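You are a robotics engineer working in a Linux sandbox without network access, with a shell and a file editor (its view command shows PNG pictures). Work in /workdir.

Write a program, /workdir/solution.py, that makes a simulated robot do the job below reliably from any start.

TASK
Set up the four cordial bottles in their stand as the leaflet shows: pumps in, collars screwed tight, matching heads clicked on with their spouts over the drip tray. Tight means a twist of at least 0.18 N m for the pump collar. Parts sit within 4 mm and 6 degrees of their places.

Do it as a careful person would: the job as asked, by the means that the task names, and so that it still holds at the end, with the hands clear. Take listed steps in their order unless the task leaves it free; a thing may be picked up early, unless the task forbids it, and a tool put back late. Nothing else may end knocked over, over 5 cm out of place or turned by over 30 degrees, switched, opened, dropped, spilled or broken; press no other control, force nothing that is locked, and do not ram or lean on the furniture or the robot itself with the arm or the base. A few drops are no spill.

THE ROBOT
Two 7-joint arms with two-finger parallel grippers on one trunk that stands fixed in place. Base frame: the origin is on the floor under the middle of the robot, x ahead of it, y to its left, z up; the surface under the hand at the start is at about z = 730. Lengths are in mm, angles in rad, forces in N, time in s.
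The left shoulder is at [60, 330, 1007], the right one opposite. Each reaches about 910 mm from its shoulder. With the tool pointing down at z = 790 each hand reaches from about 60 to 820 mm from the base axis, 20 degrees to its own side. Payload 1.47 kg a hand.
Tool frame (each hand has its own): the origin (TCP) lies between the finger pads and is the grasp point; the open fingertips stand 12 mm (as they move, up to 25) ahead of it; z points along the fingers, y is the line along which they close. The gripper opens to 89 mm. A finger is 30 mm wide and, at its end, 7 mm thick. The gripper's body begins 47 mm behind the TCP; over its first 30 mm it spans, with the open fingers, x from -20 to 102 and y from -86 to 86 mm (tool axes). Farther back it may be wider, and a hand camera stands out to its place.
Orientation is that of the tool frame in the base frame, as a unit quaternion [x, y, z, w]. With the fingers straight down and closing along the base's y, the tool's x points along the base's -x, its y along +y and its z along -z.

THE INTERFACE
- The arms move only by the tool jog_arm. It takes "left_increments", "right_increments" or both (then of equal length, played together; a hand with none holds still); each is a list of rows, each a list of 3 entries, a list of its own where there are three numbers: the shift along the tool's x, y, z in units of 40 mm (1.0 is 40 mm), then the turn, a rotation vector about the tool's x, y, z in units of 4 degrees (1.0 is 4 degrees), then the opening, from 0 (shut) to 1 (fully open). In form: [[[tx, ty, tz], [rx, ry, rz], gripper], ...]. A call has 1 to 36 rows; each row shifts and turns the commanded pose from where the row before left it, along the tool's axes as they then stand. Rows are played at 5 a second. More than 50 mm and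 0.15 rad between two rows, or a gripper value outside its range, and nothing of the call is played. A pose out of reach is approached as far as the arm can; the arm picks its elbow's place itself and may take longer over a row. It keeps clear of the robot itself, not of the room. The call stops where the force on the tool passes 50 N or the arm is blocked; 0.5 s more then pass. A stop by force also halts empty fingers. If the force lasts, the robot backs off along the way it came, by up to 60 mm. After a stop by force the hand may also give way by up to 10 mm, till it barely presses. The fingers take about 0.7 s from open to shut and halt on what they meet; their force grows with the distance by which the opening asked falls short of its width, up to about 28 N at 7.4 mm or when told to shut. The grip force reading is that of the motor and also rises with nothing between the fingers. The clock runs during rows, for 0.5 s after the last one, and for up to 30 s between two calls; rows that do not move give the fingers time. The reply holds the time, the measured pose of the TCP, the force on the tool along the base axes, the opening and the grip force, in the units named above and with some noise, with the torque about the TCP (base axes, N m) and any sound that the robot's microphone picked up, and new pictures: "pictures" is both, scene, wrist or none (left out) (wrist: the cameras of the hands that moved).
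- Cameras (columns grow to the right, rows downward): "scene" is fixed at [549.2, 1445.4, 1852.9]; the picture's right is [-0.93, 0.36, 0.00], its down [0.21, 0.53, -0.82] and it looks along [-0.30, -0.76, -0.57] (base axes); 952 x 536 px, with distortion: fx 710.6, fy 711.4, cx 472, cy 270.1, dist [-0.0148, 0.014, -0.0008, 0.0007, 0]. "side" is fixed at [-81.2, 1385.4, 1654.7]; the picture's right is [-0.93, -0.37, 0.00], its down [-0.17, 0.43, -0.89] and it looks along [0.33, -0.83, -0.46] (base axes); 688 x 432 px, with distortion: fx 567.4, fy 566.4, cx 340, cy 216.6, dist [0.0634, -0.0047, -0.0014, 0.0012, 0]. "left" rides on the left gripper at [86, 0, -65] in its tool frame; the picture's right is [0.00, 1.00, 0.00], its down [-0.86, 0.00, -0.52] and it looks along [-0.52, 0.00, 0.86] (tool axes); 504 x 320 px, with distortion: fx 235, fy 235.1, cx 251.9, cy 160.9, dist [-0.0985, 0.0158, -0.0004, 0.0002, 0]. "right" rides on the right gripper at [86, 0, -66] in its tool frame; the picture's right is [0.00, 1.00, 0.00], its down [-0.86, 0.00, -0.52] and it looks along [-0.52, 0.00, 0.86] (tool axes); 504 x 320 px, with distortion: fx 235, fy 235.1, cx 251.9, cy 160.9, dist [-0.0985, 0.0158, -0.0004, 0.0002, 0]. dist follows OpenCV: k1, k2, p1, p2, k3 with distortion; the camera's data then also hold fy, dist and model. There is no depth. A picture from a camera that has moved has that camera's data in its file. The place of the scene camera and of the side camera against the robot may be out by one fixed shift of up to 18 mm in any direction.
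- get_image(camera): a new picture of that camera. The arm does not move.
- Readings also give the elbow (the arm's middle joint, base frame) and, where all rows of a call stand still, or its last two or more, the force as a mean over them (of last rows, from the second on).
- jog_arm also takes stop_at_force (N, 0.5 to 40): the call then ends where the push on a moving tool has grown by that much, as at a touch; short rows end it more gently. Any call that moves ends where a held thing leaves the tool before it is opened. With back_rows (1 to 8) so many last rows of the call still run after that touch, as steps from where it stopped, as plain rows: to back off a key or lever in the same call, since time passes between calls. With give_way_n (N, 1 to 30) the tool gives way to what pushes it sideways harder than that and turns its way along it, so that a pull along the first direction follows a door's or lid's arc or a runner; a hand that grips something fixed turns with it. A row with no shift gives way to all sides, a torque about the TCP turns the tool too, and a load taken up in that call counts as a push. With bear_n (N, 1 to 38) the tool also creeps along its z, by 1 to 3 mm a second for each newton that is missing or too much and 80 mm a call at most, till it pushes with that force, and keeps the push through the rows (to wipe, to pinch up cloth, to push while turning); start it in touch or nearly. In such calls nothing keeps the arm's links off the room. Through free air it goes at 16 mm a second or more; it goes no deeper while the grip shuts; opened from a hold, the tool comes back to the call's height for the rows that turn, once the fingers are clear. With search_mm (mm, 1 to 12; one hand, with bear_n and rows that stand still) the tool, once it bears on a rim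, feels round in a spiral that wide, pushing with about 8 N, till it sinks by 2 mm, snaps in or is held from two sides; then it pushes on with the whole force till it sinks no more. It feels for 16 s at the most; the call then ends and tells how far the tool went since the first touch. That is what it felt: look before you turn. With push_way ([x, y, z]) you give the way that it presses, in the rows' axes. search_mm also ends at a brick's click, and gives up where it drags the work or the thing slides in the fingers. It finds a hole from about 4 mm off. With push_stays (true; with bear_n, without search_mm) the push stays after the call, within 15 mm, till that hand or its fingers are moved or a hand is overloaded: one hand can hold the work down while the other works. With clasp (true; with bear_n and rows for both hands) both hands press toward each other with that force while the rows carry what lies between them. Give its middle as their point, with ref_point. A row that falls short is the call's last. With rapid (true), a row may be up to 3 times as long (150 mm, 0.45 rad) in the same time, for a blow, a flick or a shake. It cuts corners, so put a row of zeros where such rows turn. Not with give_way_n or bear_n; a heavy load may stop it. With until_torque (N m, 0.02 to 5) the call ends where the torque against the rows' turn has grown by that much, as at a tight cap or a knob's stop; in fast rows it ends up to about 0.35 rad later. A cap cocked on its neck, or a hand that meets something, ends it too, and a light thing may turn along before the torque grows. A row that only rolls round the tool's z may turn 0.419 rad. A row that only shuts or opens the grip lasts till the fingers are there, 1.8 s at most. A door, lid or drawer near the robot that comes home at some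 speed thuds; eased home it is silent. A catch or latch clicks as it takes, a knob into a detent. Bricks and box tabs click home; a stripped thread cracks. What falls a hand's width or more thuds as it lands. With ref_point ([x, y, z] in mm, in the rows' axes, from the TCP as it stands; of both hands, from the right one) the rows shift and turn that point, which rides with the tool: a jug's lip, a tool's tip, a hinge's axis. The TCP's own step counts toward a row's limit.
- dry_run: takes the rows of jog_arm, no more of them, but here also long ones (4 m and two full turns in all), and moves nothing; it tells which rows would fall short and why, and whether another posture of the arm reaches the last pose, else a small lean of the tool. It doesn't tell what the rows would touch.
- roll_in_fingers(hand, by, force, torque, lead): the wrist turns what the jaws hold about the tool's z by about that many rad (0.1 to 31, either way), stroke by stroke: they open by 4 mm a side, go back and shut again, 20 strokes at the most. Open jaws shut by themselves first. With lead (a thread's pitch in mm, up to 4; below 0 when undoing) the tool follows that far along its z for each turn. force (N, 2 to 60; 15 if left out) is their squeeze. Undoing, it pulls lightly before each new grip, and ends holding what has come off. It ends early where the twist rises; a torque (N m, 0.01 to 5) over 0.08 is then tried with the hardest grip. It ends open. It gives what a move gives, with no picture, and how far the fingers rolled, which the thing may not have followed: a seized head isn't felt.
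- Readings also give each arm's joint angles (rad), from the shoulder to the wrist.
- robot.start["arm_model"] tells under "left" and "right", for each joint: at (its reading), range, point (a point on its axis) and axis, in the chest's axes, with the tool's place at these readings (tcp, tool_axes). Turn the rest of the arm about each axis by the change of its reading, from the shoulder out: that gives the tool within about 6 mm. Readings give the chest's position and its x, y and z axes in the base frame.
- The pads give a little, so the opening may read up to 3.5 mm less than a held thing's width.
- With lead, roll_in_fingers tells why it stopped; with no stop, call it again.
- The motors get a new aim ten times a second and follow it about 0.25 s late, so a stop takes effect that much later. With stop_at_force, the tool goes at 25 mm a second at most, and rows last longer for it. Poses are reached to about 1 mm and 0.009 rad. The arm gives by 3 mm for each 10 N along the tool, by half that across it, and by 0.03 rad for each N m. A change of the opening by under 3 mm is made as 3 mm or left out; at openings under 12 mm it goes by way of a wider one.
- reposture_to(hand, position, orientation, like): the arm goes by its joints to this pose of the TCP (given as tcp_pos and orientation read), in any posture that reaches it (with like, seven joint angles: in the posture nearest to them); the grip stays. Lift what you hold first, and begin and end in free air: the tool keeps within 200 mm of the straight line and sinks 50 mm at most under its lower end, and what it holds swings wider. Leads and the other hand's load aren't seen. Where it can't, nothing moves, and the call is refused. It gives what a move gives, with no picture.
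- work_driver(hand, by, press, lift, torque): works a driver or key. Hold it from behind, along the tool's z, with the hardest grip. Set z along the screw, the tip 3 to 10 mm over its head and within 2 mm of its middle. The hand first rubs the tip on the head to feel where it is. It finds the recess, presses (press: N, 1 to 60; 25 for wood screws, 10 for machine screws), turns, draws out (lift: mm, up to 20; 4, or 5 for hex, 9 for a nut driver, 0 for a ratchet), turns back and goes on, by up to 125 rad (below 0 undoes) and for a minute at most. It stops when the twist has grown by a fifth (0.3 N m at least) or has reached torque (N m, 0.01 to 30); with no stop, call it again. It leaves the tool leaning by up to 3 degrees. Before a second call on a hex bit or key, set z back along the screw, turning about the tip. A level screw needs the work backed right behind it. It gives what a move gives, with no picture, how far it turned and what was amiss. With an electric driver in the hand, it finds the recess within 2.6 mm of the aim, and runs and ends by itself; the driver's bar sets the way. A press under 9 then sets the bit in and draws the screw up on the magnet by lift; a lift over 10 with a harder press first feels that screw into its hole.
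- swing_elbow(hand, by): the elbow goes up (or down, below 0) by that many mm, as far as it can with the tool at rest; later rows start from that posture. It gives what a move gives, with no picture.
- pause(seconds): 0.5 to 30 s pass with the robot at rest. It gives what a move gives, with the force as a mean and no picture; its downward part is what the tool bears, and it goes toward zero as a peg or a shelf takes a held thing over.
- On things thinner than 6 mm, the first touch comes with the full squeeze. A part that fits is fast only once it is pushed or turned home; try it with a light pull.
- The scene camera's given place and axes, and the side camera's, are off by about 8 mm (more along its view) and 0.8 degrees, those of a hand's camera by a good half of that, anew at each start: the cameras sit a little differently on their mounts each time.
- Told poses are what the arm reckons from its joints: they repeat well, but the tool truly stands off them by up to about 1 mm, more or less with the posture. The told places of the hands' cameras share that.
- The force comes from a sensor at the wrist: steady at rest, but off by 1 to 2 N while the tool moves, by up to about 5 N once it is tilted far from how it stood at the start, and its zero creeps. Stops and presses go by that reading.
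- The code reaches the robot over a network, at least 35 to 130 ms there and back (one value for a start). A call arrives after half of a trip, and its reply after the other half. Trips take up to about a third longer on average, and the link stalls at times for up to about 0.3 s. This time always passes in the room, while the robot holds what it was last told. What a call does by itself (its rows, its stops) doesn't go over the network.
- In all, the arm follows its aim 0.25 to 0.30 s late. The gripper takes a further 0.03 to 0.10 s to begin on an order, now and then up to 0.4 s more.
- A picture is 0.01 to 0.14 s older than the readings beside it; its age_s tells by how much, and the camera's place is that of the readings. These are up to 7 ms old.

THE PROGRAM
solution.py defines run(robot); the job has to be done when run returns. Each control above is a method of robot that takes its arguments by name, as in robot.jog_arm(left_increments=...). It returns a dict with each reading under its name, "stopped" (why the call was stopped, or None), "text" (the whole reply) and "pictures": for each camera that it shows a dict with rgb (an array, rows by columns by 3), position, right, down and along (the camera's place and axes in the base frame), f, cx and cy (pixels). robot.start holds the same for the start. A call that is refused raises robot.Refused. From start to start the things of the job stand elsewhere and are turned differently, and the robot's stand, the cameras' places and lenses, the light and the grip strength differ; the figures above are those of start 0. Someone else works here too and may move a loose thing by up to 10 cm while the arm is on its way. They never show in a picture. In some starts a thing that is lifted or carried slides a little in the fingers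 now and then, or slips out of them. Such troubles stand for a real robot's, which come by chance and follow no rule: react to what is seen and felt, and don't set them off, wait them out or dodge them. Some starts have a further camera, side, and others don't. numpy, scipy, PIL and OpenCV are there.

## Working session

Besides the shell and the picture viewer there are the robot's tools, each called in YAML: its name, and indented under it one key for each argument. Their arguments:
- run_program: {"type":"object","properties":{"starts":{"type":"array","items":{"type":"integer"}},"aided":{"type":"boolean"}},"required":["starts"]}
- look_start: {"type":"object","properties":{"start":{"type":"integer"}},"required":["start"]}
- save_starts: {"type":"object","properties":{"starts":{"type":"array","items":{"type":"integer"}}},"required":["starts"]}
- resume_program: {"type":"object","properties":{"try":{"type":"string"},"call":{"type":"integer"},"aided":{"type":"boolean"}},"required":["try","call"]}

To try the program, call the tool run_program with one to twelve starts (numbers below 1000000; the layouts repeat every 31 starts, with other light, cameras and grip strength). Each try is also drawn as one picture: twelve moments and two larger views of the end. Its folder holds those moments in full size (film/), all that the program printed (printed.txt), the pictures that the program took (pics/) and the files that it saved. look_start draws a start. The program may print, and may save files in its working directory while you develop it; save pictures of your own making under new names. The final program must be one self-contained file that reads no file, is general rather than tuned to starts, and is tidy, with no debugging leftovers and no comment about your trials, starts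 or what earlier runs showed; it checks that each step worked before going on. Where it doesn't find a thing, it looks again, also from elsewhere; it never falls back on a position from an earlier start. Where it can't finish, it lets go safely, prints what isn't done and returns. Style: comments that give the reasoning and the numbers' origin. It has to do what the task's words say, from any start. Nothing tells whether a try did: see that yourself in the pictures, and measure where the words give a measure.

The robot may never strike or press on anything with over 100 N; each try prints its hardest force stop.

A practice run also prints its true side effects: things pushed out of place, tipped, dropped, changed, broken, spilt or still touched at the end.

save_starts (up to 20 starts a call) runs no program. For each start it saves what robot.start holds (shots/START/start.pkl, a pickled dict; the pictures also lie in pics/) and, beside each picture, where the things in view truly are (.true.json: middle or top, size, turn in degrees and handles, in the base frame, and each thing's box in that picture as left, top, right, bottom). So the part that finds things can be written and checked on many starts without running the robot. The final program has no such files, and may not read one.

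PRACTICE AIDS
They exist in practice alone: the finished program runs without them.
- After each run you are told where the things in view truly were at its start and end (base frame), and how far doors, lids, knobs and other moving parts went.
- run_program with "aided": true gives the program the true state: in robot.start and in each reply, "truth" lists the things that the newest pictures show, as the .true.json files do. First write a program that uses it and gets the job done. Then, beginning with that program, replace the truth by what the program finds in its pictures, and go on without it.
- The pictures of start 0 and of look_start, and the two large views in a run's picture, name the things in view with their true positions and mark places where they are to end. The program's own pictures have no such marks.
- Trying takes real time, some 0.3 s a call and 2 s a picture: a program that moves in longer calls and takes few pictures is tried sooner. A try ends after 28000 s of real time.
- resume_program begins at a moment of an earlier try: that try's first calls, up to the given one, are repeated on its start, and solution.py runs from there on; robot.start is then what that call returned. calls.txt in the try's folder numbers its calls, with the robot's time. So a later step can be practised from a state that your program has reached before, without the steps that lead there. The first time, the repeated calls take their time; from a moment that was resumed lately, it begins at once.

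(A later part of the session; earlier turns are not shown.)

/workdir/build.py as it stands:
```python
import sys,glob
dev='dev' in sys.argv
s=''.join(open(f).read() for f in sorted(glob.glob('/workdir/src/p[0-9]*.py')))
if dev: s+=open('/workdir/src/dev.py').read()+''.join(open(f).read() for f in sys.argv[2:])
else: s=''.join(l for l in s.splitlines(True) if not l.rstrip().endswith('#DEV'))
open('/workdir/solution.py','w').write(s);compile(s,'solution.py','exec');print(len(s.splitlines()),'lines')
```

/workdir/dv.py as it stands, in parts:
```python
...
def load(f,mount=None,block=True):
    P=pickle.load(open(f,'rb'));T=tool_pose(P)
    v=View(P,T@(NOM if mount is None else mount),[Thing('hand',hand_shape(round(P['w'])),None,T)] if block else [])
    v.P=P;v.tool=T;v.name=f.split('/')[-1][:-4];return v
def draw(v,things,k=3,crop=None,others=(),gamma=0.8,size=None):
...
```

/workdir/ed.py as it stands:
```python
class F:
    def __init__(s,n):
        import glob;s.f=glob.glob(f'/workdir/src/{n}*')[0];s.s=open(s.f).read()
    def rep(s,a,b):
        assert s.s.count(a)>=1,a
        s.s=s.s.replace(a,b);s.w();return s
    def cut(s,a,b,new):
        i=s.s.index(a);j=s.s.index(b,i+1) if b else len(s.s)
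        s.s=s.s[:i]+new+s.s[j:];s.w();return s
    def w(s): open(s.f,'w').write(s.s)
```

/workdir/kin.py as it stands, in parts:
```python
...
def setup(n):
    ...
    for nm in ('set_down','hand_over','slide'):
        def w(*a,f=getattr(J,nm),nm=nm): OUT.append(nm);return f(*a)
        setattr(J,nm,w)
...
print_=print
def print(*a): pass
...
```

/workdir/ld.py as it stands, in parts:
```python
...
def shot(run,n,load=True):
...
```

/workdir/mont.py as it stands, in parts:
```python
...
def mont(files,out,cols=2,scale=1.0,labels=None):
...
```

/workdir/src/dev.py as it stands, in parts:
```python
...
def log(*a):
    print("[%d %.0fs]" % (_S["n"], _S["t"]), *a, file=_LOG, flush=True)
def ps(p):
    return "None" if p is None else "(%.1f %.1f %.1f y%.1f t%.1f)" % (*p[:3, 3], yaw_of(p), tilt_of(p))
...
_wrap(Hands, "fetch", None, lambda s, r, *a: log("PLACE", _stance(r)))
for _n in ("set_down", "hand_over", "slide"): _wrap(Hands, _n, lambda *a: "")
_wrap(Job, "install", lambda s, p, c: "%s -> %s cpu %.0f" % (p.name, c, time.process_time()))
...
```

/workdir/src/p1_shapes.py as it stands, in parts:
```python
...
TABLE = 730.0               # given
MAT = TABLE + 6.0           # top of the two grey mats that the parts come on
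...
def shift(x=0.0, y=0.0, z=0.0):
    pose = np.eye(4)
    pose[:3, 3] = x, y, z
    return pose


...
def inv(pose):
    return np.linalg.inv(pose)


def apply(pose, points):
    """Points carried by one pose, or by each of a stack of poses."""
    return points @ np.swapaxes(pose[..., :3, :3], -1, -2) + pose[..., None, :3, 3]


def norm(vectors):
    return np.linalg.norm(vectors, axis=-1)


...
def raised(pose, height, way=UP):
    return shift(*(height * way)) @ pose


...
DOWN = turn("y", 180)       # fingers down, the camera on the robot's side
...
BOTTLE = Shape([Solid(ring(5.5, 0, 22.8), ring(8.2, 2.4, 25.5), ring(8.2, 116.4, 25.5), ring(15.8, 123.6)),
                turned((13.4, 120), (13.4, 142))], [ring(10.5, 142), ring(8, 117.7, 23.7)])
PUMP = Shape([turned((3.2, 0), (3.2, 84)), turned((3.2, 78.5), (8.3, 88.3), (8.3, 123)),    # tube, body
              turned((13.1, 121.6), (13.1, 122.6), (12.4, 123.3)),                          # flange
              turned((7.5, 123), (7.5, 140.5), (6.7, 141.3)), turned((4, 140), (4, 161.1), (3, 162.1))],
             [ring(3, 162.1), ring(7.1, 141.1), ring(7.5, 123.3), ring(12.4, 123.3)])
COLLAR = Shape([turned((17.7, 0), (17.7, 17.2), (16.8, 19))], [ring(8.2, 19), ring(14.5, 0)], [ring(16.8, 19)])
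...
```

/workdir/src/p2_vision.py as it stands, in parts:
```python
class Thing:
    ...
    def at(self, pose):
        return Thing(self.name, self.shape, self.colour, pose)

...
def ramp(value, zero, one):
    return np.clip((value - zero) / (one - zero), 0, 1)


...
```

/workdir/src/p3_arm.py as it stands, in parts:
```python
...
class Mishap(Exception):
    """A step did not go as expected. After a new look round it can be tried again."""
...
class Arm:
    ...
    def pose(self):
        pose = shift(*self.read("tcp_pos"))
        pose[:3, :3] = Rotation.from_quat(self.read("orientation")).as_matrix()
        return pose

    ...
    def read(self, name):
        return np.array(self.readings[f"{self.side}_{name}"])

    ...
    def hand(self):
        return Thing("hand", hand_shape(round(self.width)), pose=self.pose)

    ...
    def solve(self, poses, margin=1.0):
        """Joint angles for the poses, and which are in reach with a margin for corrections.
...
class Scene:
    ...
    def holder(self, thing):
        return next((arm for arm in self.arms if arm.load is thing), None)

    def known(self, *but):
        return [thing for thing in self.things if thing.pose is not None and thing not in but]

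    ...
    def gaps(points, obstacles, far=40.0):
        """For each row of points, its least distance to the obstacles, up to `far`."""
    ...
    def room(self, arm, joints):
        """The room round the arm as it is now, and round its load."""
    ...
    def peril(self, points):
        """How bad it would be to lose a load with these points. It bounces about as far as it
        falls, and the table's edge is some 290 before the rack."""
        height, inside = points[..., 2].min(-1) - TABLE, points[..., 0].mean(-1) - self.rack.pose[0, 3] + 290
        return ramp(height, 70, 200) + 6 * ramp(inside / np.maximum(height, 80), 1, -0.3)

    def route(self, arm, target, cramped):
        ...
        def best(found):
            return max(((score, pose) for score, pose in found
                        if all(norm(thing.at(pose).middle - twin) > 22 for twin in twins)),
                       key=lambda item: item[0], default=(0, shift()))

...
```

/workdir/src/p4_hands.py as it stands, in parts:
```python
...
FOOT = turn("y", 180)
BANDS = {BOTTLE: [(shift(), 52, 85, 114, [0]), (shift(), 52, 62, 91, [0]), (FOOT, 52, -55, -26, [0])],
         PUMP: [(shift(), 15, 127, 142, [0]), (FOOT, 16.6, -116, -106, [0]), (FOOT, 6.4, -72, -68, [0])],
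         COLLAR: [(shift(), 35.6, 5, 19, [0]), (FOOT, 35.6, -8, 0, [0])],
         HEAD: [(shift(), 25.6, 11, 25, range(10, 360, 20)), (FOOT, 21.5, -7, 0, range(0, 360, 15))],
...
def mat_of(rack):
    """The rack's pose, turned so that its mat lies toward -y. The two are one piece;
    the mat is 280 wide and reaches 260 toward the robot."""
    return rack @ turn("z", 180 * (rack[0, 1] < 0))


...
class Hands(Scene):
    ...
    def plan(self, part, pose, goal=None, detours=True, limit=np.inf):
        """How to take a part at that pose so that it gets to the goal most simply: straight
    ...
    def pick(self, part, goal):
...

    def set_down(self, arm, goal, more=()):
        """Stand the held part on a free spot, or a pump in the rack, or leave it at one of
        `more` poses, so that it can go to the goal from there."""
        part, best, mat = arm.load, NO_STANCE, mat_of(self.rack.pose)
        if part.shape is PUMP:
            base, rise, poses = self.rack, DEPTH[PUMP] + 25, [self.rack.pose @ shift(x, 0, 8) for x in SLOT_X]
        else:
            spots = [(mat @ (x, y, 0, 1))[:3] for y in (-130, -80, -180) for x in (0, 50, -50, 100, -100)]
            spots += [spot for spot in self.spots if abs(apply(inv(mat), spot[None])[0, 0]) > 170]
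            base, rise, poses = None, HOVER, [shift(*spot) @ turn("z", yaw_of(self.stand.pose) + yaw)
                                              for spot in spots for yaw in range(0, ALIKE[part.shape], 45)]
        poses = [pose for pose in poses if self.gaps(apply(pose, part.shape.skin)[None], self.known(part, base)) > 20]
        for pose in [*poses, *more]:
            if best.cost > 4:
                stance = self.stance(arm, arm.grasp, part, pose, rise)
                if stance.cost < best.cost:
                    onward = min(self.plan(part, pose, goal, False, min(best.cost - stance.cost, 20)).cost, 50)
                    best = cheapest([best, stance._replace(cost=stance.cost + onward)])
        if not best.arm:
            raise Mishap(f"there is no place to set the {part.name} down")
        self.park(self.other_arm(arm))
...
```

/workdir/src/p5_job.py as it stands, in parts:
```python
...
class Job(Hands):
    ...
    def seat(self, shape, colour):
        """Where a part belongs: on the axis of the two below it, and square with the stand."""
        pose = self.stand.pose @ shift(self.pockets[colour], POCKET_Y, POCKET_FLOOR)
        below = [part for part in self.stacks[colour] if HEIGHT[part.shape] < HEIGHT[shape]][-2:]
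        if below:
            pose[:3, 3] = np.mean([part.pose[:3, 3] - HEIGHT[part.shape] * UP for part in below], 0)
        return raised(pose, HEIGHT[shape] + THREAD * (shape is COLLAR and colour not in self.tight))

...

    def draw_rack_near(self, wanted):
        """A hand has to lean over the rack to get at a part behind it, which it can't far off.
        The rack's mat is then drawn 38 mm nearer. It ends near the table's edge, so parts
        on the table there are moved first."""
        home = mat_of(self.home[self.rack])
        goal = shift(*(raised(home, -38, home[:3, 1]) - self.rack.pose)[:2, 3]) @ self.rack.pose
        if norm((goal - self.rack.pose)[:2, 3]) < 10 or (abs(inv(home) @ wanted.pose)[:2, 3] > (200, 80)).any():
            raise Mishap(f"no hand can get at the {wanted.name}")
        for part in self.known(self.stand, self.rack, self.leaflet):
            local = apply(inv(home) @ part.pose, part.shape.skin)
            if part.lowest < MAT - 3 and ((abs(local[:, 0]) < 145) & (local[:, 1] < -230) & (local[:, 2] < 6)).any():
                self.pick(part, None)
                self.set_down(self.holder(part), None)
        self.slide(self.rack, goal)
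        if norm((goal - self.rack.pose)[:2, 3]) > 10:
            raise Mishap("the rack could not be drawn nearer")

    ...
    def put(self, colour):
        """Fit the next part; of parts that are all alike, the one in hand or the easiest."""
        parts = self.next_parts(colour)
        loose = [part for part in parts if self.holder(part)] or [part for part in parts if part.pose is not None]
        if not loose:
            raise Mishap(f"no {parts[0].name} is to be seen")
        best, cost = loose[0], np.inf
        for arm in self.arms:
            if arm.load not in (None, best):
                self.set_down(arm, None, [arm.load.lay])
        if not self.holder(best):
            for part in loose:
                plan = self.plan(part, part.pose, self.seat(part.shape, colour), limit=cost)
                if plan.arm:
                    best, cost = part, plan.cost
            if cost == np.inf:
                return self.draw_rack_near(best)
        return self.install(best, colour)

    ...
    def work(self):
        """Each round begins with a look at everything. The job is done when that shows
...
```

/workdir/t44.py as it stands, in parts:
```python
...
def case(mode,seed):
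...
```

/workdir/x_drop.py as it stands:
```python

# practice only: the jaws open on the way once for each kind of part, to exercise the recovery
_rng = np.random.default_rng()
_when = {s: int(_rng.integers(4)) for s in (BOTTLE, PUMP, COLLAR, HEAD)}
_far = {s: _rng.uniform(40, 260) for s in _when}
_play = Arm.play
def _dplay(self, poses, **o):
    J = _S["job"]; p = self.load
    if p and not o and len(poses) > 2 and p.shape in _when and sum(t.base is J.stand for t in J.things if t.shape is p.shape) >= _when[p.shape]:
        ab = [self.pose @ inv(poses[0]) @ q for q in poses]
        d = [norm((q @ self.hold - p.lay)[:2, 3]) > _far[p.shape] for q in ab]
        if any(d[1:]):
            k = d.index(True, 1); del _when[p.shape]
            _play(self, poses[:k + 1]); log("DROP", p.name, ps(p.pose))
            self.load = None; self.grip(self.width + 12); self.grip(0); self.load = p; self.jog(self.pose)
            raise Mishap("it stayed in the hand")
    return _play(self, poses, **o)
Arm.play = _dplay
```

```bash
cd /workdir && grep -v ']      \.' runs/029_start51/log.txt | grep -E 'DROP|MISHAP|yellow bottle' | cut -c1-170 | tail -22; grep -v ']      \.' runs/029_start33/log.txt | grep -E 'DROP|MISHAP|stock pump \(.* 7[345]' | cut -c1-170 | tail -12; grep -h DROP runs/029_start{42,50}/log.txt; ls runs/029_start51/s0*.pkl | tail -45 | head -14 | xargs -n1 basename | tr '\n' ' '; ls runs/029_start33/s0*.pkl | tail -9 | xargs -n1 basename | tr '\n' ' '
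```

```text
[28 61s]    stock yellow bottle (395.6 311.4 736.0 y76.7 t0.0) agr 0.63 ERR [ 0.6 -0.6 -0. ] tilt 0
[103 213s] INSTALL yellow bottle -> yellow cpu 75
[103 213s] TAKE yellow bottle left cost 0.3 grasp 0.0 foot 0 tool (395.6 311.4 841.9 y166.7 t0.0) way [0. 0. 1.]
[108 221s]   refit#25 yellow bottle (395.7 311.8 736.0 y75.7 t0.0) d [ 0.1  0.4 -0. ] agr 0.57 ERR [ 0.7 -0.2 -0. ] tilt 0
[110 225s]   refit#26 yellow bottle (395.5 312.0 736.0 y75.8 t0.0) d [-0.1  0.2 -0. ] agr 0.49 ERR [ 0.5  0.  -0. ] tilt 0
[114 231s]   hold#27 yellow bottle change [-0.1 -0.1 0.0 | 0.0 0.0 -0.1] vs nominal [0.2 -0.1 0.4 | 0.0 -0.0 -0.1] agr 0.63 ERR [0.5 0.2 0.2] tilt 0
[115 235s] DROP yellow bottle (441.6 158.5 818.2 y128.5 t0.1)
[117 238s] MISHAP the yellow bottle has slipped out of the fingers
[144 294s]   confirm#31 yellow bottle (523.2 -78.8 746.0 y-91.0 t0.2) d [-1.9  1.  -0. ] agr 0.0 ERR far
[144 294s]    stock yellow bottle (417.2 162.8 760.3 y-90.2 t89.0) agr 0.35 ERR [ 1.2  0.5 -1.5] tilt 90
[144 294s] INSTALL yellow bottle -> yellow cpu 90
[144 294s] TAKE yellow bottle right cost 26.9 grasp 15.0 foot 0 tool (312.8 165.9 767.8 y4.6 t24.0) way [0. 0. 1.]
[148 317s]   refit#32 yellow bottle (417.4 164.2 760.3 y-90.1 t89.0) d [0.3 1.2 0. ] agr 0.15 ERR [ 1.4  1.7 -1.5] tilt 90
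[148 317s] MISHAP the yellow bottle is not where it was
[177 381s]    stock yellow bottle (416.4 161.5 762.6 y-91.0 t89.8) agr 0.53 ERR [ 0.4 -0.1 -0.2] tilt 90
[177 381s] MISHAP no hand can get at the yellow bottle
[204 450s]    stock yellow bottle (416.7 161.5 763.4 y-91.4 t90.4) agr 0.54 ERR [ 0.7 -0.3 -0.1] tilt 90
[204 450s] MISHAP no hand can get at the yellow bottle
[231 519s]    stock yellow bottle (416.6 161.4 763.3 y-91.4 t90.3) agr 0.54 ERR [ 0.6 -0.2 -0.1] tilt 90
[231 519s] MISHAP no hand can get at the yellow bottle
[302 601s] MISHAP no hand can get at the pump
[329 670s]    stock pump (551.4 -89.1 733.2 y41.4 t85.3) agr 0.48 ERR [ 4.   1.3 -1.2] tilt 88
[329 670s]    stock pump (637.8 73.7 766.0 y-176.8 t0.0) agr 0.47 ERR [ 1.8 -1.3  0. ] tilt 0
[329 670s] MISHAP no hand can get at the pump
[356 741s]    stock pump (550.2 -89.7 733.2 y41.2 t85.3) agr 0.49 ERR [ 3.   0.5 -1.2] tilt 88
[356 741s]    stock pump (637.6 74.0 766.0 y-176.9 t0.0) agr 0.48 ERR [ 1.6 -1.   0. ] tilt 0
[356 741s]    stock pump (568.6 73.6 766.0 y-136.9 t0.0) agr 0.48 ERR [1.6 0.6 0. ] tilt 0
[356 741s] MISHAP no hand can get at the pump
[383 808s]    stock pump (551.2 -89.6 733.2 y41.3 t85.3) agr 0.47 ERR [ 4.   0.7 -1.2] tilt 88
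[383 808s]    stock pump (637.6 73.4 766.0 y-176.9 t0.0) agr 0.43 ERR [ 1.6 -1.6  0. ] tilt 0
[383 808s]    stock pump (567.9 73.9 766.0 y-136.9 t0.0) agr 0.45 ERR [0.9 0.9 0. ] tilt 0
[383 808s] MISHAP no hand can get at the pump
[91 184s] DROP red bottle (428.0 295.2 811.6 y137.2 t0.3)
[97 195s] DROP red bottle (397.1 150.6 814.8 y90.7 t0.1)
s0083.pkl s0087.pkl s0094.pkl s0098.pkl s0103.pkl s0108.pkl s0110.pkl s0114.pkl s0120.pkl s0123.pkl s0126.pkl s0129.pkl s0132.pkl s0135.pkl s0359.pkl s0362.pkl s0365.pkl s0368.pkl s0371.pkl s0374.pkl s0377.pkl s0380.pkl s0383.pkl 
```

```bash
cd /workdir && cat > t48.py <<'EOF'
exec(open('ld.py').read().split('if __name')[0])
ims=[draw(shot(r,n),[],1.3) for r,n in (('029_start51',120),('029_start51',148),('029_start33',371),('029_start33',374))]
mont(ims,'v/a.png',2,1,['51','51','33','33'])
EOF
python3 t48.py; awk '/^\[(11[5-7]) /' runs/029_start51/log.txt | cut -c1-200;  awk '/^\[(9[7-9]) /' runs/029_start50/log.txt | cut -c1-200; awk '/^\[(9[1-3]) /' runs/029_start42/log.txt | cut -c1-200
```

```text
[115 235s]      . l jog_  (441.8 158.5 923.7 y128.7 t0.1) w 51.9 F [-0.1  0.  -0.6] T [ 0.   -0.01  0.  ] 
[115 235s] DROP yellow bottle (441.6 158.5 818.2 y128.5 t0.1)
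[116 236s]      . l jog_  (441.8 158.5 923.7 y128.8 t0.1) w 64.0 F [-0.1  0.2 -0.1] T [-0.02 -0.02 -0.01] 
[117 238s]      . l jog_  (441.8 158.6 923.7 y128.8 t0.1) w 0.0 F [0.  0.3 0.1] T [-0.03  0.   -0.01] 
[117 238s] MISHAP the yellow bottle has slipped out of the fingers
[97 195s]      . l jog_  (396.8 150.5 919.1 y90.4 t0.4) w 52.0 F [-0.1  0.  -0.6] T [ 0.   -0.01 -0.01] 
[97 195s] DROP red bottle (397.1 150.6 814.8 y90.7 t0.1)
[98 196s]      . l jog_  (396.8 150.6 919.1 y90.4 t0.4) w 64.0 F [-0.1  0.2  0. ] T [-0.02 -0.02 -0.01] 
[99 198s]      . l jog_  (396.8 150.6 919.0 y90.4 t0.4) w 0.0 F [-0.1  0.2 -0.1] T [-0.02 -0.02 -0.01] heard: thud
[99 198s] MISHAP the red bottle has slipped out of the fingers
[91 184s]      . l jog_  (428.8 294.4 917.4 y137.0 t0.0) w 52.1 F [ 0.2  0.2 -0.2] T [-0.01  0.03 -0.01] 
[91 184s] DROP red bottle (428.0 295.2 811.6 y137.2 t0.3)
[92 185s]      . l jog_  (429.1 294.5 917.6 y136.9 t0.0) w 64.0 F [0.6 0.3 0.4] T [-0.04  0.09  0.  ] 
[93 186s]      . l jog_  (428.2 294.4 917.3 y136.9 t0.0) w 0.0 F [0.6 0.2 0.2] T [-0.02  0.09  0.  ] heard: thud
[93 186s] MISHAP the red bottle has slipped out of the fingers
```

View /workdir/v/a.png

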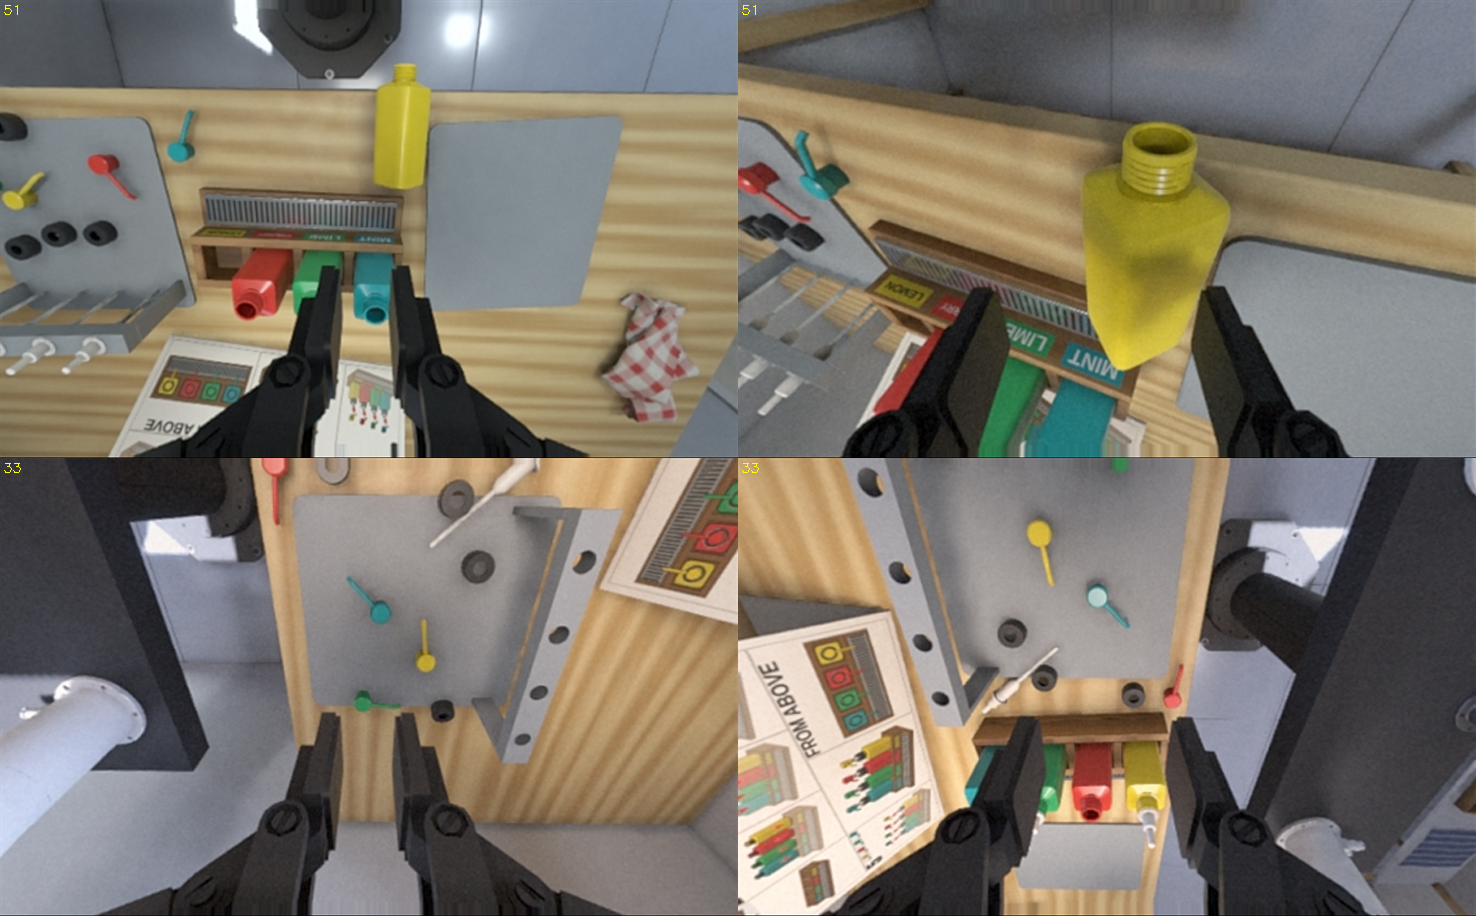

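```bash
cd /workdir && cat > drp.py <<'EOF'
# injected drops: where they truly ended
import re,glob,sys,pickle,numpy as np
N={'bottle':'cordial bottle','pump':'pump','collar':'pump collar','head':'pump head'};R=[]
for f in sorted(glob.glob('runs/%s/log.txt'%sys.argv[1])):
    S=sorted(int(x[-8:-4]) for x in glob.glob(f[:-7]+'s[0-9]*.pkl'))
    def T(ns,k):
        out=[]
        for n in ns:
            for t in pickle.load(open(f[:-7]+'s%04d.pkl'%n,'rb'))['truth'] or []:
                if t['name']==N[k] and all(np.linalg.norm(np.subtract(t['centre'],o['centre']))>8 for o in out): out.append(t)
        return out
    txt=open(f).read()
    for m in re.finditer(r'\[(\d+) \d+s\] DROP (.*?) \((\S+) (\S+) (\S+)',txt):
        n=int(m[1]);k=m[2].split()[-1];p=np.array([float(m[i]) for i in (3,4,5)])
        A=T([s for s in S if s<n],k);B=T([s for s in S if s>n][:9],k)
        new=[b for b in B if all(np.linalg.norm(np.subtract(b['centre'],a['centre']))>8 for a in A)]
        R.append('%-6s %s from %s -> %s'%(k,f[14:-8],p.round().astype(int),[((np.array(b['centre'])-p)[:2].round().astype(int).tolist(),int(b['centre'][2]),int(b['tilt'])) for b in new]))
print('\n'.join(sorted(R)))
EOF
python3 drp.py '029_*'; grep -n -B14 'MISHAP the fingers met' runs/029_start32/log.txt | cut -c1-200 | tail -13;  grep -A400 'MISHAP the fingers met' runs/029_start32/log.txt | grep -E 'TAKE pump|HAND_OVER|hold#.*pump' | head -3 | cut -c1-200
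```

```text
bottle 32 from [539 212 810] -> [([1, 1], 807, 0)]
bottle 33 from [479 337 806] -> [([2, 2], 807, 0)]
bottle 35 from [545 311 841] -> [([-9, -75], 778, 90)]
bottle 36 from [536 237 809] -> [([-53, -128], 756, 90)]
bottle 39 from [414 170 816] -> [([0, 0], 801, 0)]
bottle 42 from [428 295 812] -> [([-351, 290], 26, 90), ([-70, 102], 807, 0)]
bottle 43 from [544 371 814] -> [([0, 0], 807, 0)]
bottle 46 from [539 221 809] -> [([0, 0], 801, 0)]
bottle 50 from [397 151 815] -> [([-185, -72], 72, 90)]
bottle 51 from [442 158 818] -> [([-97, 4], 763, 90)]
collar 32 from [ 556 -393  824] -> [([-3, 10], 745, 0)]
collar 35 from [ 577 -151  813] -> []
collar 36 from [ 606 -105  826] -> [([-2, 1], 745, 0)]
collar 39 from [ 421 -147  808] -> [([21, -36], 745, 180)]
collar 43 from [ 456 -224  839] -> [([-1, -2], 745, 0)]
collar 46 from [528 -43 850] -> [([-26, 51], 739, 180)]
head   32 from [ 481 -322  805] -> []
head   35 from [ 548 -103  810] -> [([71, 18], 748, 180)]
head   36 from [ 558 -148  808] -> []
head   43 from [ 409 -149  808] -> [([11, 14], 748, 0)]
pump   32 from [ 626 -231  893] -> [([-2, -83], 758, 103)]
pump   33 from [599 -54 892] -> [([9, 17], 741, 88)]
pump   35 from [597  86 932] -> [([-196, -24], 736, 81)]
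pump   36 from [648 -67 894] -> [([-55, 28], 741, 88)]
pump   43 from [ 612 -119  894] -> [([-53, 28], 741, 87)]
pump   46 from [558  19 893] -> [([-48, -20], 739, 85)]
570-[342 670s] TAKE pump right cost 81.9 grasp 21.0 foot 1 tool (585.1 -332.6 763.4 y-90.9 t20.0) way [0. 0. 1.]
571-[343 701s]      . r jog_  (400.2 -419.6 1069.9 y15.3 t11.9) w 32.9 F [ 0.4 -0.6 -0.6] T [ 0.08  0.07 -0.01] 
572-[344 704s]      . r repo  (507.6 -384.6 1006.2 y142.8 t5.6) w 32.9 F [ 0.  -0.9 -0.2] T [ 0.13 -0.01  0.03] 
573-[345 707s]      . r repo  (585.2 -332.1 958.5 y-91.0 t20.0) w 32.9 F [ 0.1 -1.  -0.5] T [ 0.13 -0.03  0.08] 
574-[346 708s]      . r repo  (584.7 -332.9 828.0 y-91.1 t19.9) w 32.6 F [ 0.  -0.6 -0.4] T [ 0.07 -0.03  0.04] 
575-[347 709s]      . r jog_  (584.8 -332.6 828.4 y-91.1 t20.1) w 32.9 F [ 0.2 -0.6 -0.1] T [0.09 0.01 0.03] 
576-[347 709s]   refit#106 pump (582.2 -239.8 771.9 y91.8 t103.6) d [-1.1 -3.9  0. ] agr 0.66 ERR [ 1.1 -4.3 -5.3] tilt 103
577-[348 712s]      . r jog_ {'stop_at_force': 6} (583.6 -336.4 790.9 y-91.1 t20.1) w 32.9 F [ 0.2 -0.9 -0.4] T [ 0.12 -0.02  0.05] 
578-[349 713s]      . r jog_  (583.6 -336.3 791.2 y-91.1 t20.1) w 32.9 F [ 0.2 -0.8 -0.6] T [ 0.11 -0.02  0.05] 
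579-[349 713s]   refit#107 pump (582.4 -241.0 771.9 y91.8 t103.6) d [ 0.1 -1.2  0. ] agr 0.66 ERR [ 1.3 -5.5 -5.3] tilt 103
580-[350 715s]      . r jog_ {'stop_at_force': 6} (585.0 -337.1 766.8 y-90.7 t20.0) w 32.9 F [ 0.  -1.  -0.6] T [ 0.17 -0.03  0.07] stopped in row 2 (right hand): the force on the tool changed by as m
581-[351 716s]      . r jog_  (585.0 -333.0 828.2 y-91.1 t20.0) w 32.6 F [ 0.2 -0.9 -0.9] T [ 0.11 -0.04  0.05] 
582:[351 716s] MISHAP the fingers met something on their way to the pump
[381 777s] TAKE pump right cost 89.8 grasp 21.0 foot 1 tool (585.2 -332.5 763.5 y-90.8 t20.0) way [0. 0. 1.]
[392 808s]   hold#114 pump change [0.2 0.1 -3.2 | -0.0 -0.0 -0.0] vs nominal [-2.2 0.1 -4.5 | -0.0 -0.1 -0.0] agr 0.57 ERR [ 2.2 -7.8 -4.9] tilt 103
[392 808s] HAND_OVER 
```

```bash
cd /workdir && python3 - <<'EOF'
from ed import F
F('p4').cut('''BANDS = {BOTTLE''','''         COLLAR: [(shift(), 35.6''','''BANDS = {BOTTLE: [(shift(), 52, 85, 114, [0]), (shift(), 52, 62, 91, [0]), (FOOT, 52, -55, -26, [0]),
                  (FOOT, 64.5, -55, -26, [30, 45, 60]), (FOOT, 59, -55, -26, [15, 75])],    # by its corners
         PUMP: [(shift(), 15, 127, 142, [0]), (FOOT, 16.6, -116, -106, [0]),
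                (FOOT, 6.4, -72, -68, [0]), (FOOT, 6.4, -47, -43, [0])],                    # by its tube
''')
F('p3').rep('''        """How bad it would be to lose a load with these points. It bounces about as far as it
        falls, and the table's edge is some 290 before the rack."""
        height, inside = points[..., 2].min(-1) - TABLE, points[..., 0].mean(-1) - self.rack.pose[0, 3] + 290
        return ramp(height, 70, 200) + 6 * ramp(inside / np.maximum(height, 80), 1, -0.3)
''','''        """How bad it would be to lose a load with these points. It tumbles about as far as its
        middle is high, and the table's edge is some 290 before the rack."""
        heights, inside = points[..., 2] - TABLE, points[..., 0].mean(-1) - self.rack.pose[0, 3] + 290
        return ramp(heights.min(-1), 70, 200) + 6 * ramp(inside / np.maximum(heights.mean(-1), 80), 1, -0.3)
''')
F('p5').rep('''            if cost == np.inf:
                return self.draw_rack_near(best)
''','''            if cost == np.inf:
                return self.clear_way(best, self.seat(best.shape, colour))
''').rep('''    def draw_rack_near(self, wanted):
        """A hand has to lean over the rack to get at a part behind it, which it can't far off.
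        The rack's mat is then drawn 38 mm nearer. It ends near the table's edge, so parts
        on the table there are moved first."""
        home = mat_of(self.home[self.rack])
        goal = shift(*(raised(home, -38, home[:3, 1]) - self.rack.pose)[:2, 3]) @ self.rack.pose
        if norm((goal - self.rack.pose)[:2, 3]) < 10 or (abs(inv(home) @ wanted.pose)[:2, 3] > (200, 80)).any():
            raise Mishap(f"no hand can get at the {wanted.name}")
        for part in self.known(self.stand, self.rack, self.leaflet):
            local = apply(inv(home) @ part.pose, part.shape.skin)
            if part.lowest < MAT - 3 and ((abs(local[:, 0]) < 145) & (local[:, 1] < -230) & (local[:, 2] < 6)).any():
                self.pick(part, None)
                self.set_down(self.holder(part), None)
''','''    def clear_way(self, wanted, seat):
        """For a part that no hand can get at: move a loose part that is in the way, or else the rack."""
        for part in self.known(self.stand, self.rack, self.leaflet, wanted):
            if not part.base and norm(part.middle - wanted.middle) < part.radius + wanted.radius + 40:
                pose, part.pose = part.pose, None
                stance = self.plan(wanted, wanted.pose, seat)
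                part.pose = pose
                if stance.arm and self.plan(part, pose).arm:
                    return self.move_aside(part, stance.arm.hand().at(stance.tool))
        return self.draw_rack_near(wanted)

    def move_aside(self, part, *keep_free):
        self.pick(part, None)
        self.set_down(self.holder(part), None, keep_free=keep_free)

    def draw_rack_near(self, wanted):
        """A hand has to lean over the rack to get at a part behind it, which it can't far off.
        The rack's mat is then drawn 38 mm nearer. It ends near the table's edge, so parts
        on the table there are moved first."""
        home = mat_of(self.home[self.rack])
        goal = shift(*(raised(home, -38, home[:3, 1]) - self.rack.pose)[:2, 3]) @ self.rack.pose
        if norm((goal - self.rack.pose)[:2, 3]) < 10 or (abs(inv(home) @ wanted.pose)[:2, 3] > (200, 80)).any():
            raise Mishap(f"no hand can get at the {wanted.name}")
        for part in self.known(self.stand, self.rack, self.leaflet):
            local = apply(inv(home) @ part.pose, part.shape.skin)
            if part.lowest < MAT - 3 and ((abs(local[:, 0]) < 145) & (local[:, 1] < -230) & (local[:, 2] < 6)).any():
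                self.move_aside(part)
''')
F('p4').rep('''    def set_down(self, arm, goal, more=()):''','''    def set_down(self, arm, goal, more=(), keep_free=()):''').rep('''        poses = [pose for pose in poses if self.gaps(apply(pose, part.shape.skin)[None], self.known(part, base)) > 20]
''','''        around = [*self.known(part, base), *keep_free]
        poses = [pose for pose in poses if self.gaps(apply(pose, part.shape.skin)[None], around) > 20]
''')
EOF
python3 build.py dev; ls /tmp/*.txt; cat > /tmp/j.sh <<'EOF'
cd /workdir
python3 t44.py n l 30 92 209 > /tmp/n.txt 2>&1
python3 t44.py f 200 270 > /tmp/f1.txt 2>&1 &
python3 t44.py f 270 340 > /tmp/f2.txt 2>&1
wait
EOF
timeout 570 bash /tmp/j.sh; cut -c1-250 /tmp/n.txt; cat /tmp/f1.txt /tmp/f2.txt | cut -c1-4 | sort | cut -c1-2 | uniq -c; grep -h FAIL /tmp/f1.txt /tmp/f2.txt | cut -c1-200
```

```text
1982 lines
/tmp/a.txt
/tmp/b.txt
FAIL 6s n 30 L3 collar (528.4 -183.2 730.0 y0.0 t0.0) rack [-147. -171.] stand [169. -81.] | yH:r9 CRASH TypeError("setup.<locals>.w() got an unexpected keyword argument 'keep_free'")
FAIL 19s n 92 L13 collar (637.2 -267.0 736.0 y-93.0 t0.0) rack [87. 37.] stand [398. 142.] | C:r34 MISHAP the right arm has no free way C:r37 MISHAP the right arm has no free way C:r42 MISHAP the right arm has no free way
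FAIL 10s n 209 L21 collar (696.6 -114.5 730.0 y-0.0 t0.0) rack [-164.  -53.] stand [169.  69.] | slide R:r0 MISHAP no hand can get at the collar MISHAP no hand can get at the collar MISHAP no hand can get at the collar
     13 FA
    103 ok
FAIL 35s f 206 L16 yellow head (584.4 -197.7 746.8 y-89.9 t82.1) rack [-73.  11.] stand [242. 129.] | slide R:r0 MISHAP no hand can get at the yellow head MISHAP no hand can get at the yellow head MIS
FAIL 8s f 207 L3 pump (754.7 -239.8 739.2 y163.1 t85.3) rack [-114.  -22.] stand [192.  70.] | C:r3 CRASH TypeError("setup.<locals>.w() got an unexpected keyword argument 'keep_free'")
FAIL 7s f 209 L21 pump (847.9 -251.3 733.2 y-86.8 t85.3) rack [ 54. 102.] stand [379. 235.] | MISHAP no hand can get at the pump MISHAP no hand can get at the pump MISHAP no hand can get at the pump
FAIL 27s f 221 L11 pump (636.9 -232.9 739.2 y107.8 t85.3) rack [-24.  12.] stand [286. 100.] | slide R:r0 MISHAP no hand can get at the pump MISHAP no hand can get at the pump MISHAP no hand can get a
FAIL 6s f 246 L22 pump (621.3 -270.6 739.2 y-3.0 t85.3) rack [45.  1.] stand [-63. 413.] | C:r5 CRASH TypeError("setup.<locals>.w() got an unexpected keyword argument 'keep_free'")
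FAIL 22s f 253 L18 pump (649.5 -253.3 739.2 y-123.2 t85.3) rack [10. 26.] stand [352.  83.] | slide R:r0 MISHAP no hand can get at the pump MISHAP no hand can get at the pump MISHAP no hand can get at
FAIL 14s f 270 L17 pump (723.8 1.4 739.2 y-90.8 t85.3) rack [-128.  -33.] stand [-33. 206.] | MISHAP no hand can get at the pump MISHAP no hand can get at the pump MISHAP no hand can get at the pump
FAIL 20s f 272 L3 pump (619.2 -363.5 739.2 y57.5 t85.3) rack [-35. -37.] stand [272.  61.] | MISHAP no hand can get at the pump MISHAP no hand can get at the pump MISHAP no hand can get at the pump
FAIL 7s f 273 L4 green bottle (552.7 443.8 755.5 y-6.8 t90.0) rack [-549. -163.] stand [-240.  -37.] | yB:l0 CRASH TypeError("setup.<locals>.w() got an unexpected keyword argument 'keep_free'")
FAIL 8s f 281 L15 pump (721.0 -67.0 733.2 y163.6 t85.3) rack [-141.  -11.] stand [-144.  116.] | C:r7 CRASH TypeError("setup.<locals>.w() got an unexpected keyword argument 'keep_free'")
FAIL 7s f 282 L23 collar (648.5 74.5 747.6 y64.1 t90.0) rack [-263.    3.] stand [53. 88.] | MISHAP no hand can get at the collar MISHAP no hand can get at the collar MISHAP no hand can get at the col
FAIL 3s f 308 L19 collar (534.7 -130.3 753.6 y92.2 t90.0) rack [-109.  -66.] stand [200.  62.] | gH:l3 CRASH TypeError("setup.<locals>.w() got an unexpected keyword argument 'keep_free'")
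FAIL 10s f 323 L25 pump (759.7 -227.9 733.2 y-141.7 t85.3) rack [48. 46.] stand [350. 138.] | P:r100 hand_over MISHAP the right arm has no free way MISHAP the right arm has no free way hand_over P:l0 
```

```bash
cd /workdir && sed -i 's/def w(\*a,f=getattr(J,nm),nm=nm): OUT.append(nm);return f(\*a)/def w(*a,f=getattr(J,nm),nm=nm,**k): OUT.append(nm);return f(*a,**k)/' kin.py && sed -i 's/_wrap(Hands, _n, lambda \*a: "")/_wrap(Hands, _n, lambda *a, **k: "")/' src/dev.py && python3 build.py dev && cat > t49.py <<'EOF'
exec(open('t44.py').read().split("if __name__=='__main__':\n    for seed")[0])
for mode,seed in (('n',92),('f',61),('f',323)):
    J,part,c=case(mode,seed);rt=J.route
    def route(arm,target,cr):
        r=rt(arm,target,cr)
        if not r and cr:
            j=arm.solve([target])[0];print_(mode,seed,arm.side,'load',arm.load and arm.load.name,'from',ps(arm.pose@DOWN),J.room(arm,arm.read('joint angles')[None]).round(1),arm.read('joint angles').round(1),'to',ps(target@DOWN),J.room(arm,j).round(1),j.round(1))
        return r
    J.route=route;J.work();print_(' '.join(OUT))
EOF
(python3 t49.py > /tmp/a.txt 2>&1 & (python3 t44.py n l 30; python3 t44.py f l 207 246 273 281 308) > /tmp/b.txt 2>&1; wait); cut -c1-280 /tmp/a.txt /tmp/b.txt
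```

```text
1982 lines
n 92 right load None from (400.0 -420.0 1070.0 y15.0 t12.0) [40.] [-0.2 -0.3  0.   2.  -0.1  1.6  2.7] to (641.6 -268.4 833.1 y162.0 t30.0) [2.8] [[0.  1.1 0.  0.8 0.2 1.8 0.3]]
n 92 right load None from (400.0 -420.0 1070.0 y15.0 t12.0) [40.] [-0.2 -0.3  0.   2.  -0.1  1.6  2.7] to (641.4 -264.9 833.1 y27.0 t30.0) [4.3] [[ 0.2  1.1  0.   0.7 -0.1  1.8  2.8]]
n 92 right load None from (400.0 -420.0 1070.0 y15.0 t12.0) [40.] [-0.2 -0.3  0.   2.  -0.1  1.6  2.7] to (643.1 -268.9 835.7 y162.0 t30.0) [4.2] [[0.  1.1 0.  0.8 0.2 1.8 0.3]]
C:r34 MISHAP the right arm has no free way C:r37 MISHAP the right arm has no free way C:r42 MISHAP the right arm has no free way
P:r27
f 323 right load pump from (716.1 -262.3 824.1 y-141.7 t4.7) [11.6] [ 0.1  0.9  0.   1.1 -0.   1.2 -0.5] to (420.0 57.4 1061.3 y90.0 t0.0) [40.] [[0.8 0.2 0.  1.6 0.  1.4 2.4]]
f 323 right load pump from (716.1 -262.3 854.1 y-141.7 t4.7) [-4.3] [ 0.1  0.8  0.   1.1 -0.   1.3 -0.5] to (400.0 -420.0 1070.0 y15.0 t12.0) [40.] [[-0.2 -0.3  0.   2.  -0.1  1.6  2.7]]
P:r100 hand_over MISHAP the right arm has no free way MISHAP the right arm has no free way hand_over P:l0 set_down MISHAP there is no place to set the pump down
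ok 13s n 30 L3 collar (528.4 -183.2 730.0 y0.0 t0.0) rack [-147. -171.] stand [169. -81.] | yH:r9 set_down C:r17
ok 13s f 207 L3 pump (754.7 -239.8 739.2 y163.1 t85.3) rack [-114.  -22.] stand [192.  70.] | C:r3 set_down slide R:r0 P:r30
ok 16s f 246 L22 pump (621.3 -270.6 739.2 y-3.0 t85.3) rack [45.  1.] stand [-63. 413.] | C:r5 set_down slide R:r0 P:r42 MISHAP the right arm has no free way JOG out of reach (729.4 -284.9 894.6 y-177.9 t22.2) MISHAP the right arm has no fr
FAIL 20s f 273 L4 green bottle (552.7 443.8 755.5 y-6.8 t90.0) rack [-549. -163.] stand [-240.  -37.] | yB:l0 set_down MISHAP there is no place to set the yellow bottle down set_down yB:l0 set_down MISHAP there is no place to set the yellow bottle down s
ok 16s f 281 L15 pump (721.0 -67.0 733.2 y163.6 t85.3) rack [-141.  -11.] stand [-144.  116.] | C:r7 set_down P:r42
ok 11s f 308 L19 collar (534.7 -130.3 753.6 y92.2 t90.0) rack [-109.  -66.] stand [200.  62.] | gH:l3 set_down slide R:r0 C:r50
```

```bash
cd /workdir && python3 - <<'EOF'
from ed import F
F('p5').rep('''        """For a part that no hand can get at: move a loose part that is in the way, or else the rack."""
        for part in self.known(self.stand, self.rack, self.leaflet, wanted):
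            if not part.base and norm(part.middle - wanted.middle) < part.radius + wanted.radius + 40:
''','''        """For a part that no hand can get at: move a loose part that is in the way, or else the rack.
        One of its own kind is left, as that will go to its own seat meanwhile."""
        for part in self.known(self.stand, self.rack, self.leaflet):
            near = norm(part.middle - wanted.middle) < part.radius + wanted.radius + 40
            if near and not part.base and part.shape is not wanted.shape:
''')
EOF
python3 build.py dev x_drop.py
```

```text
2002 lines
```

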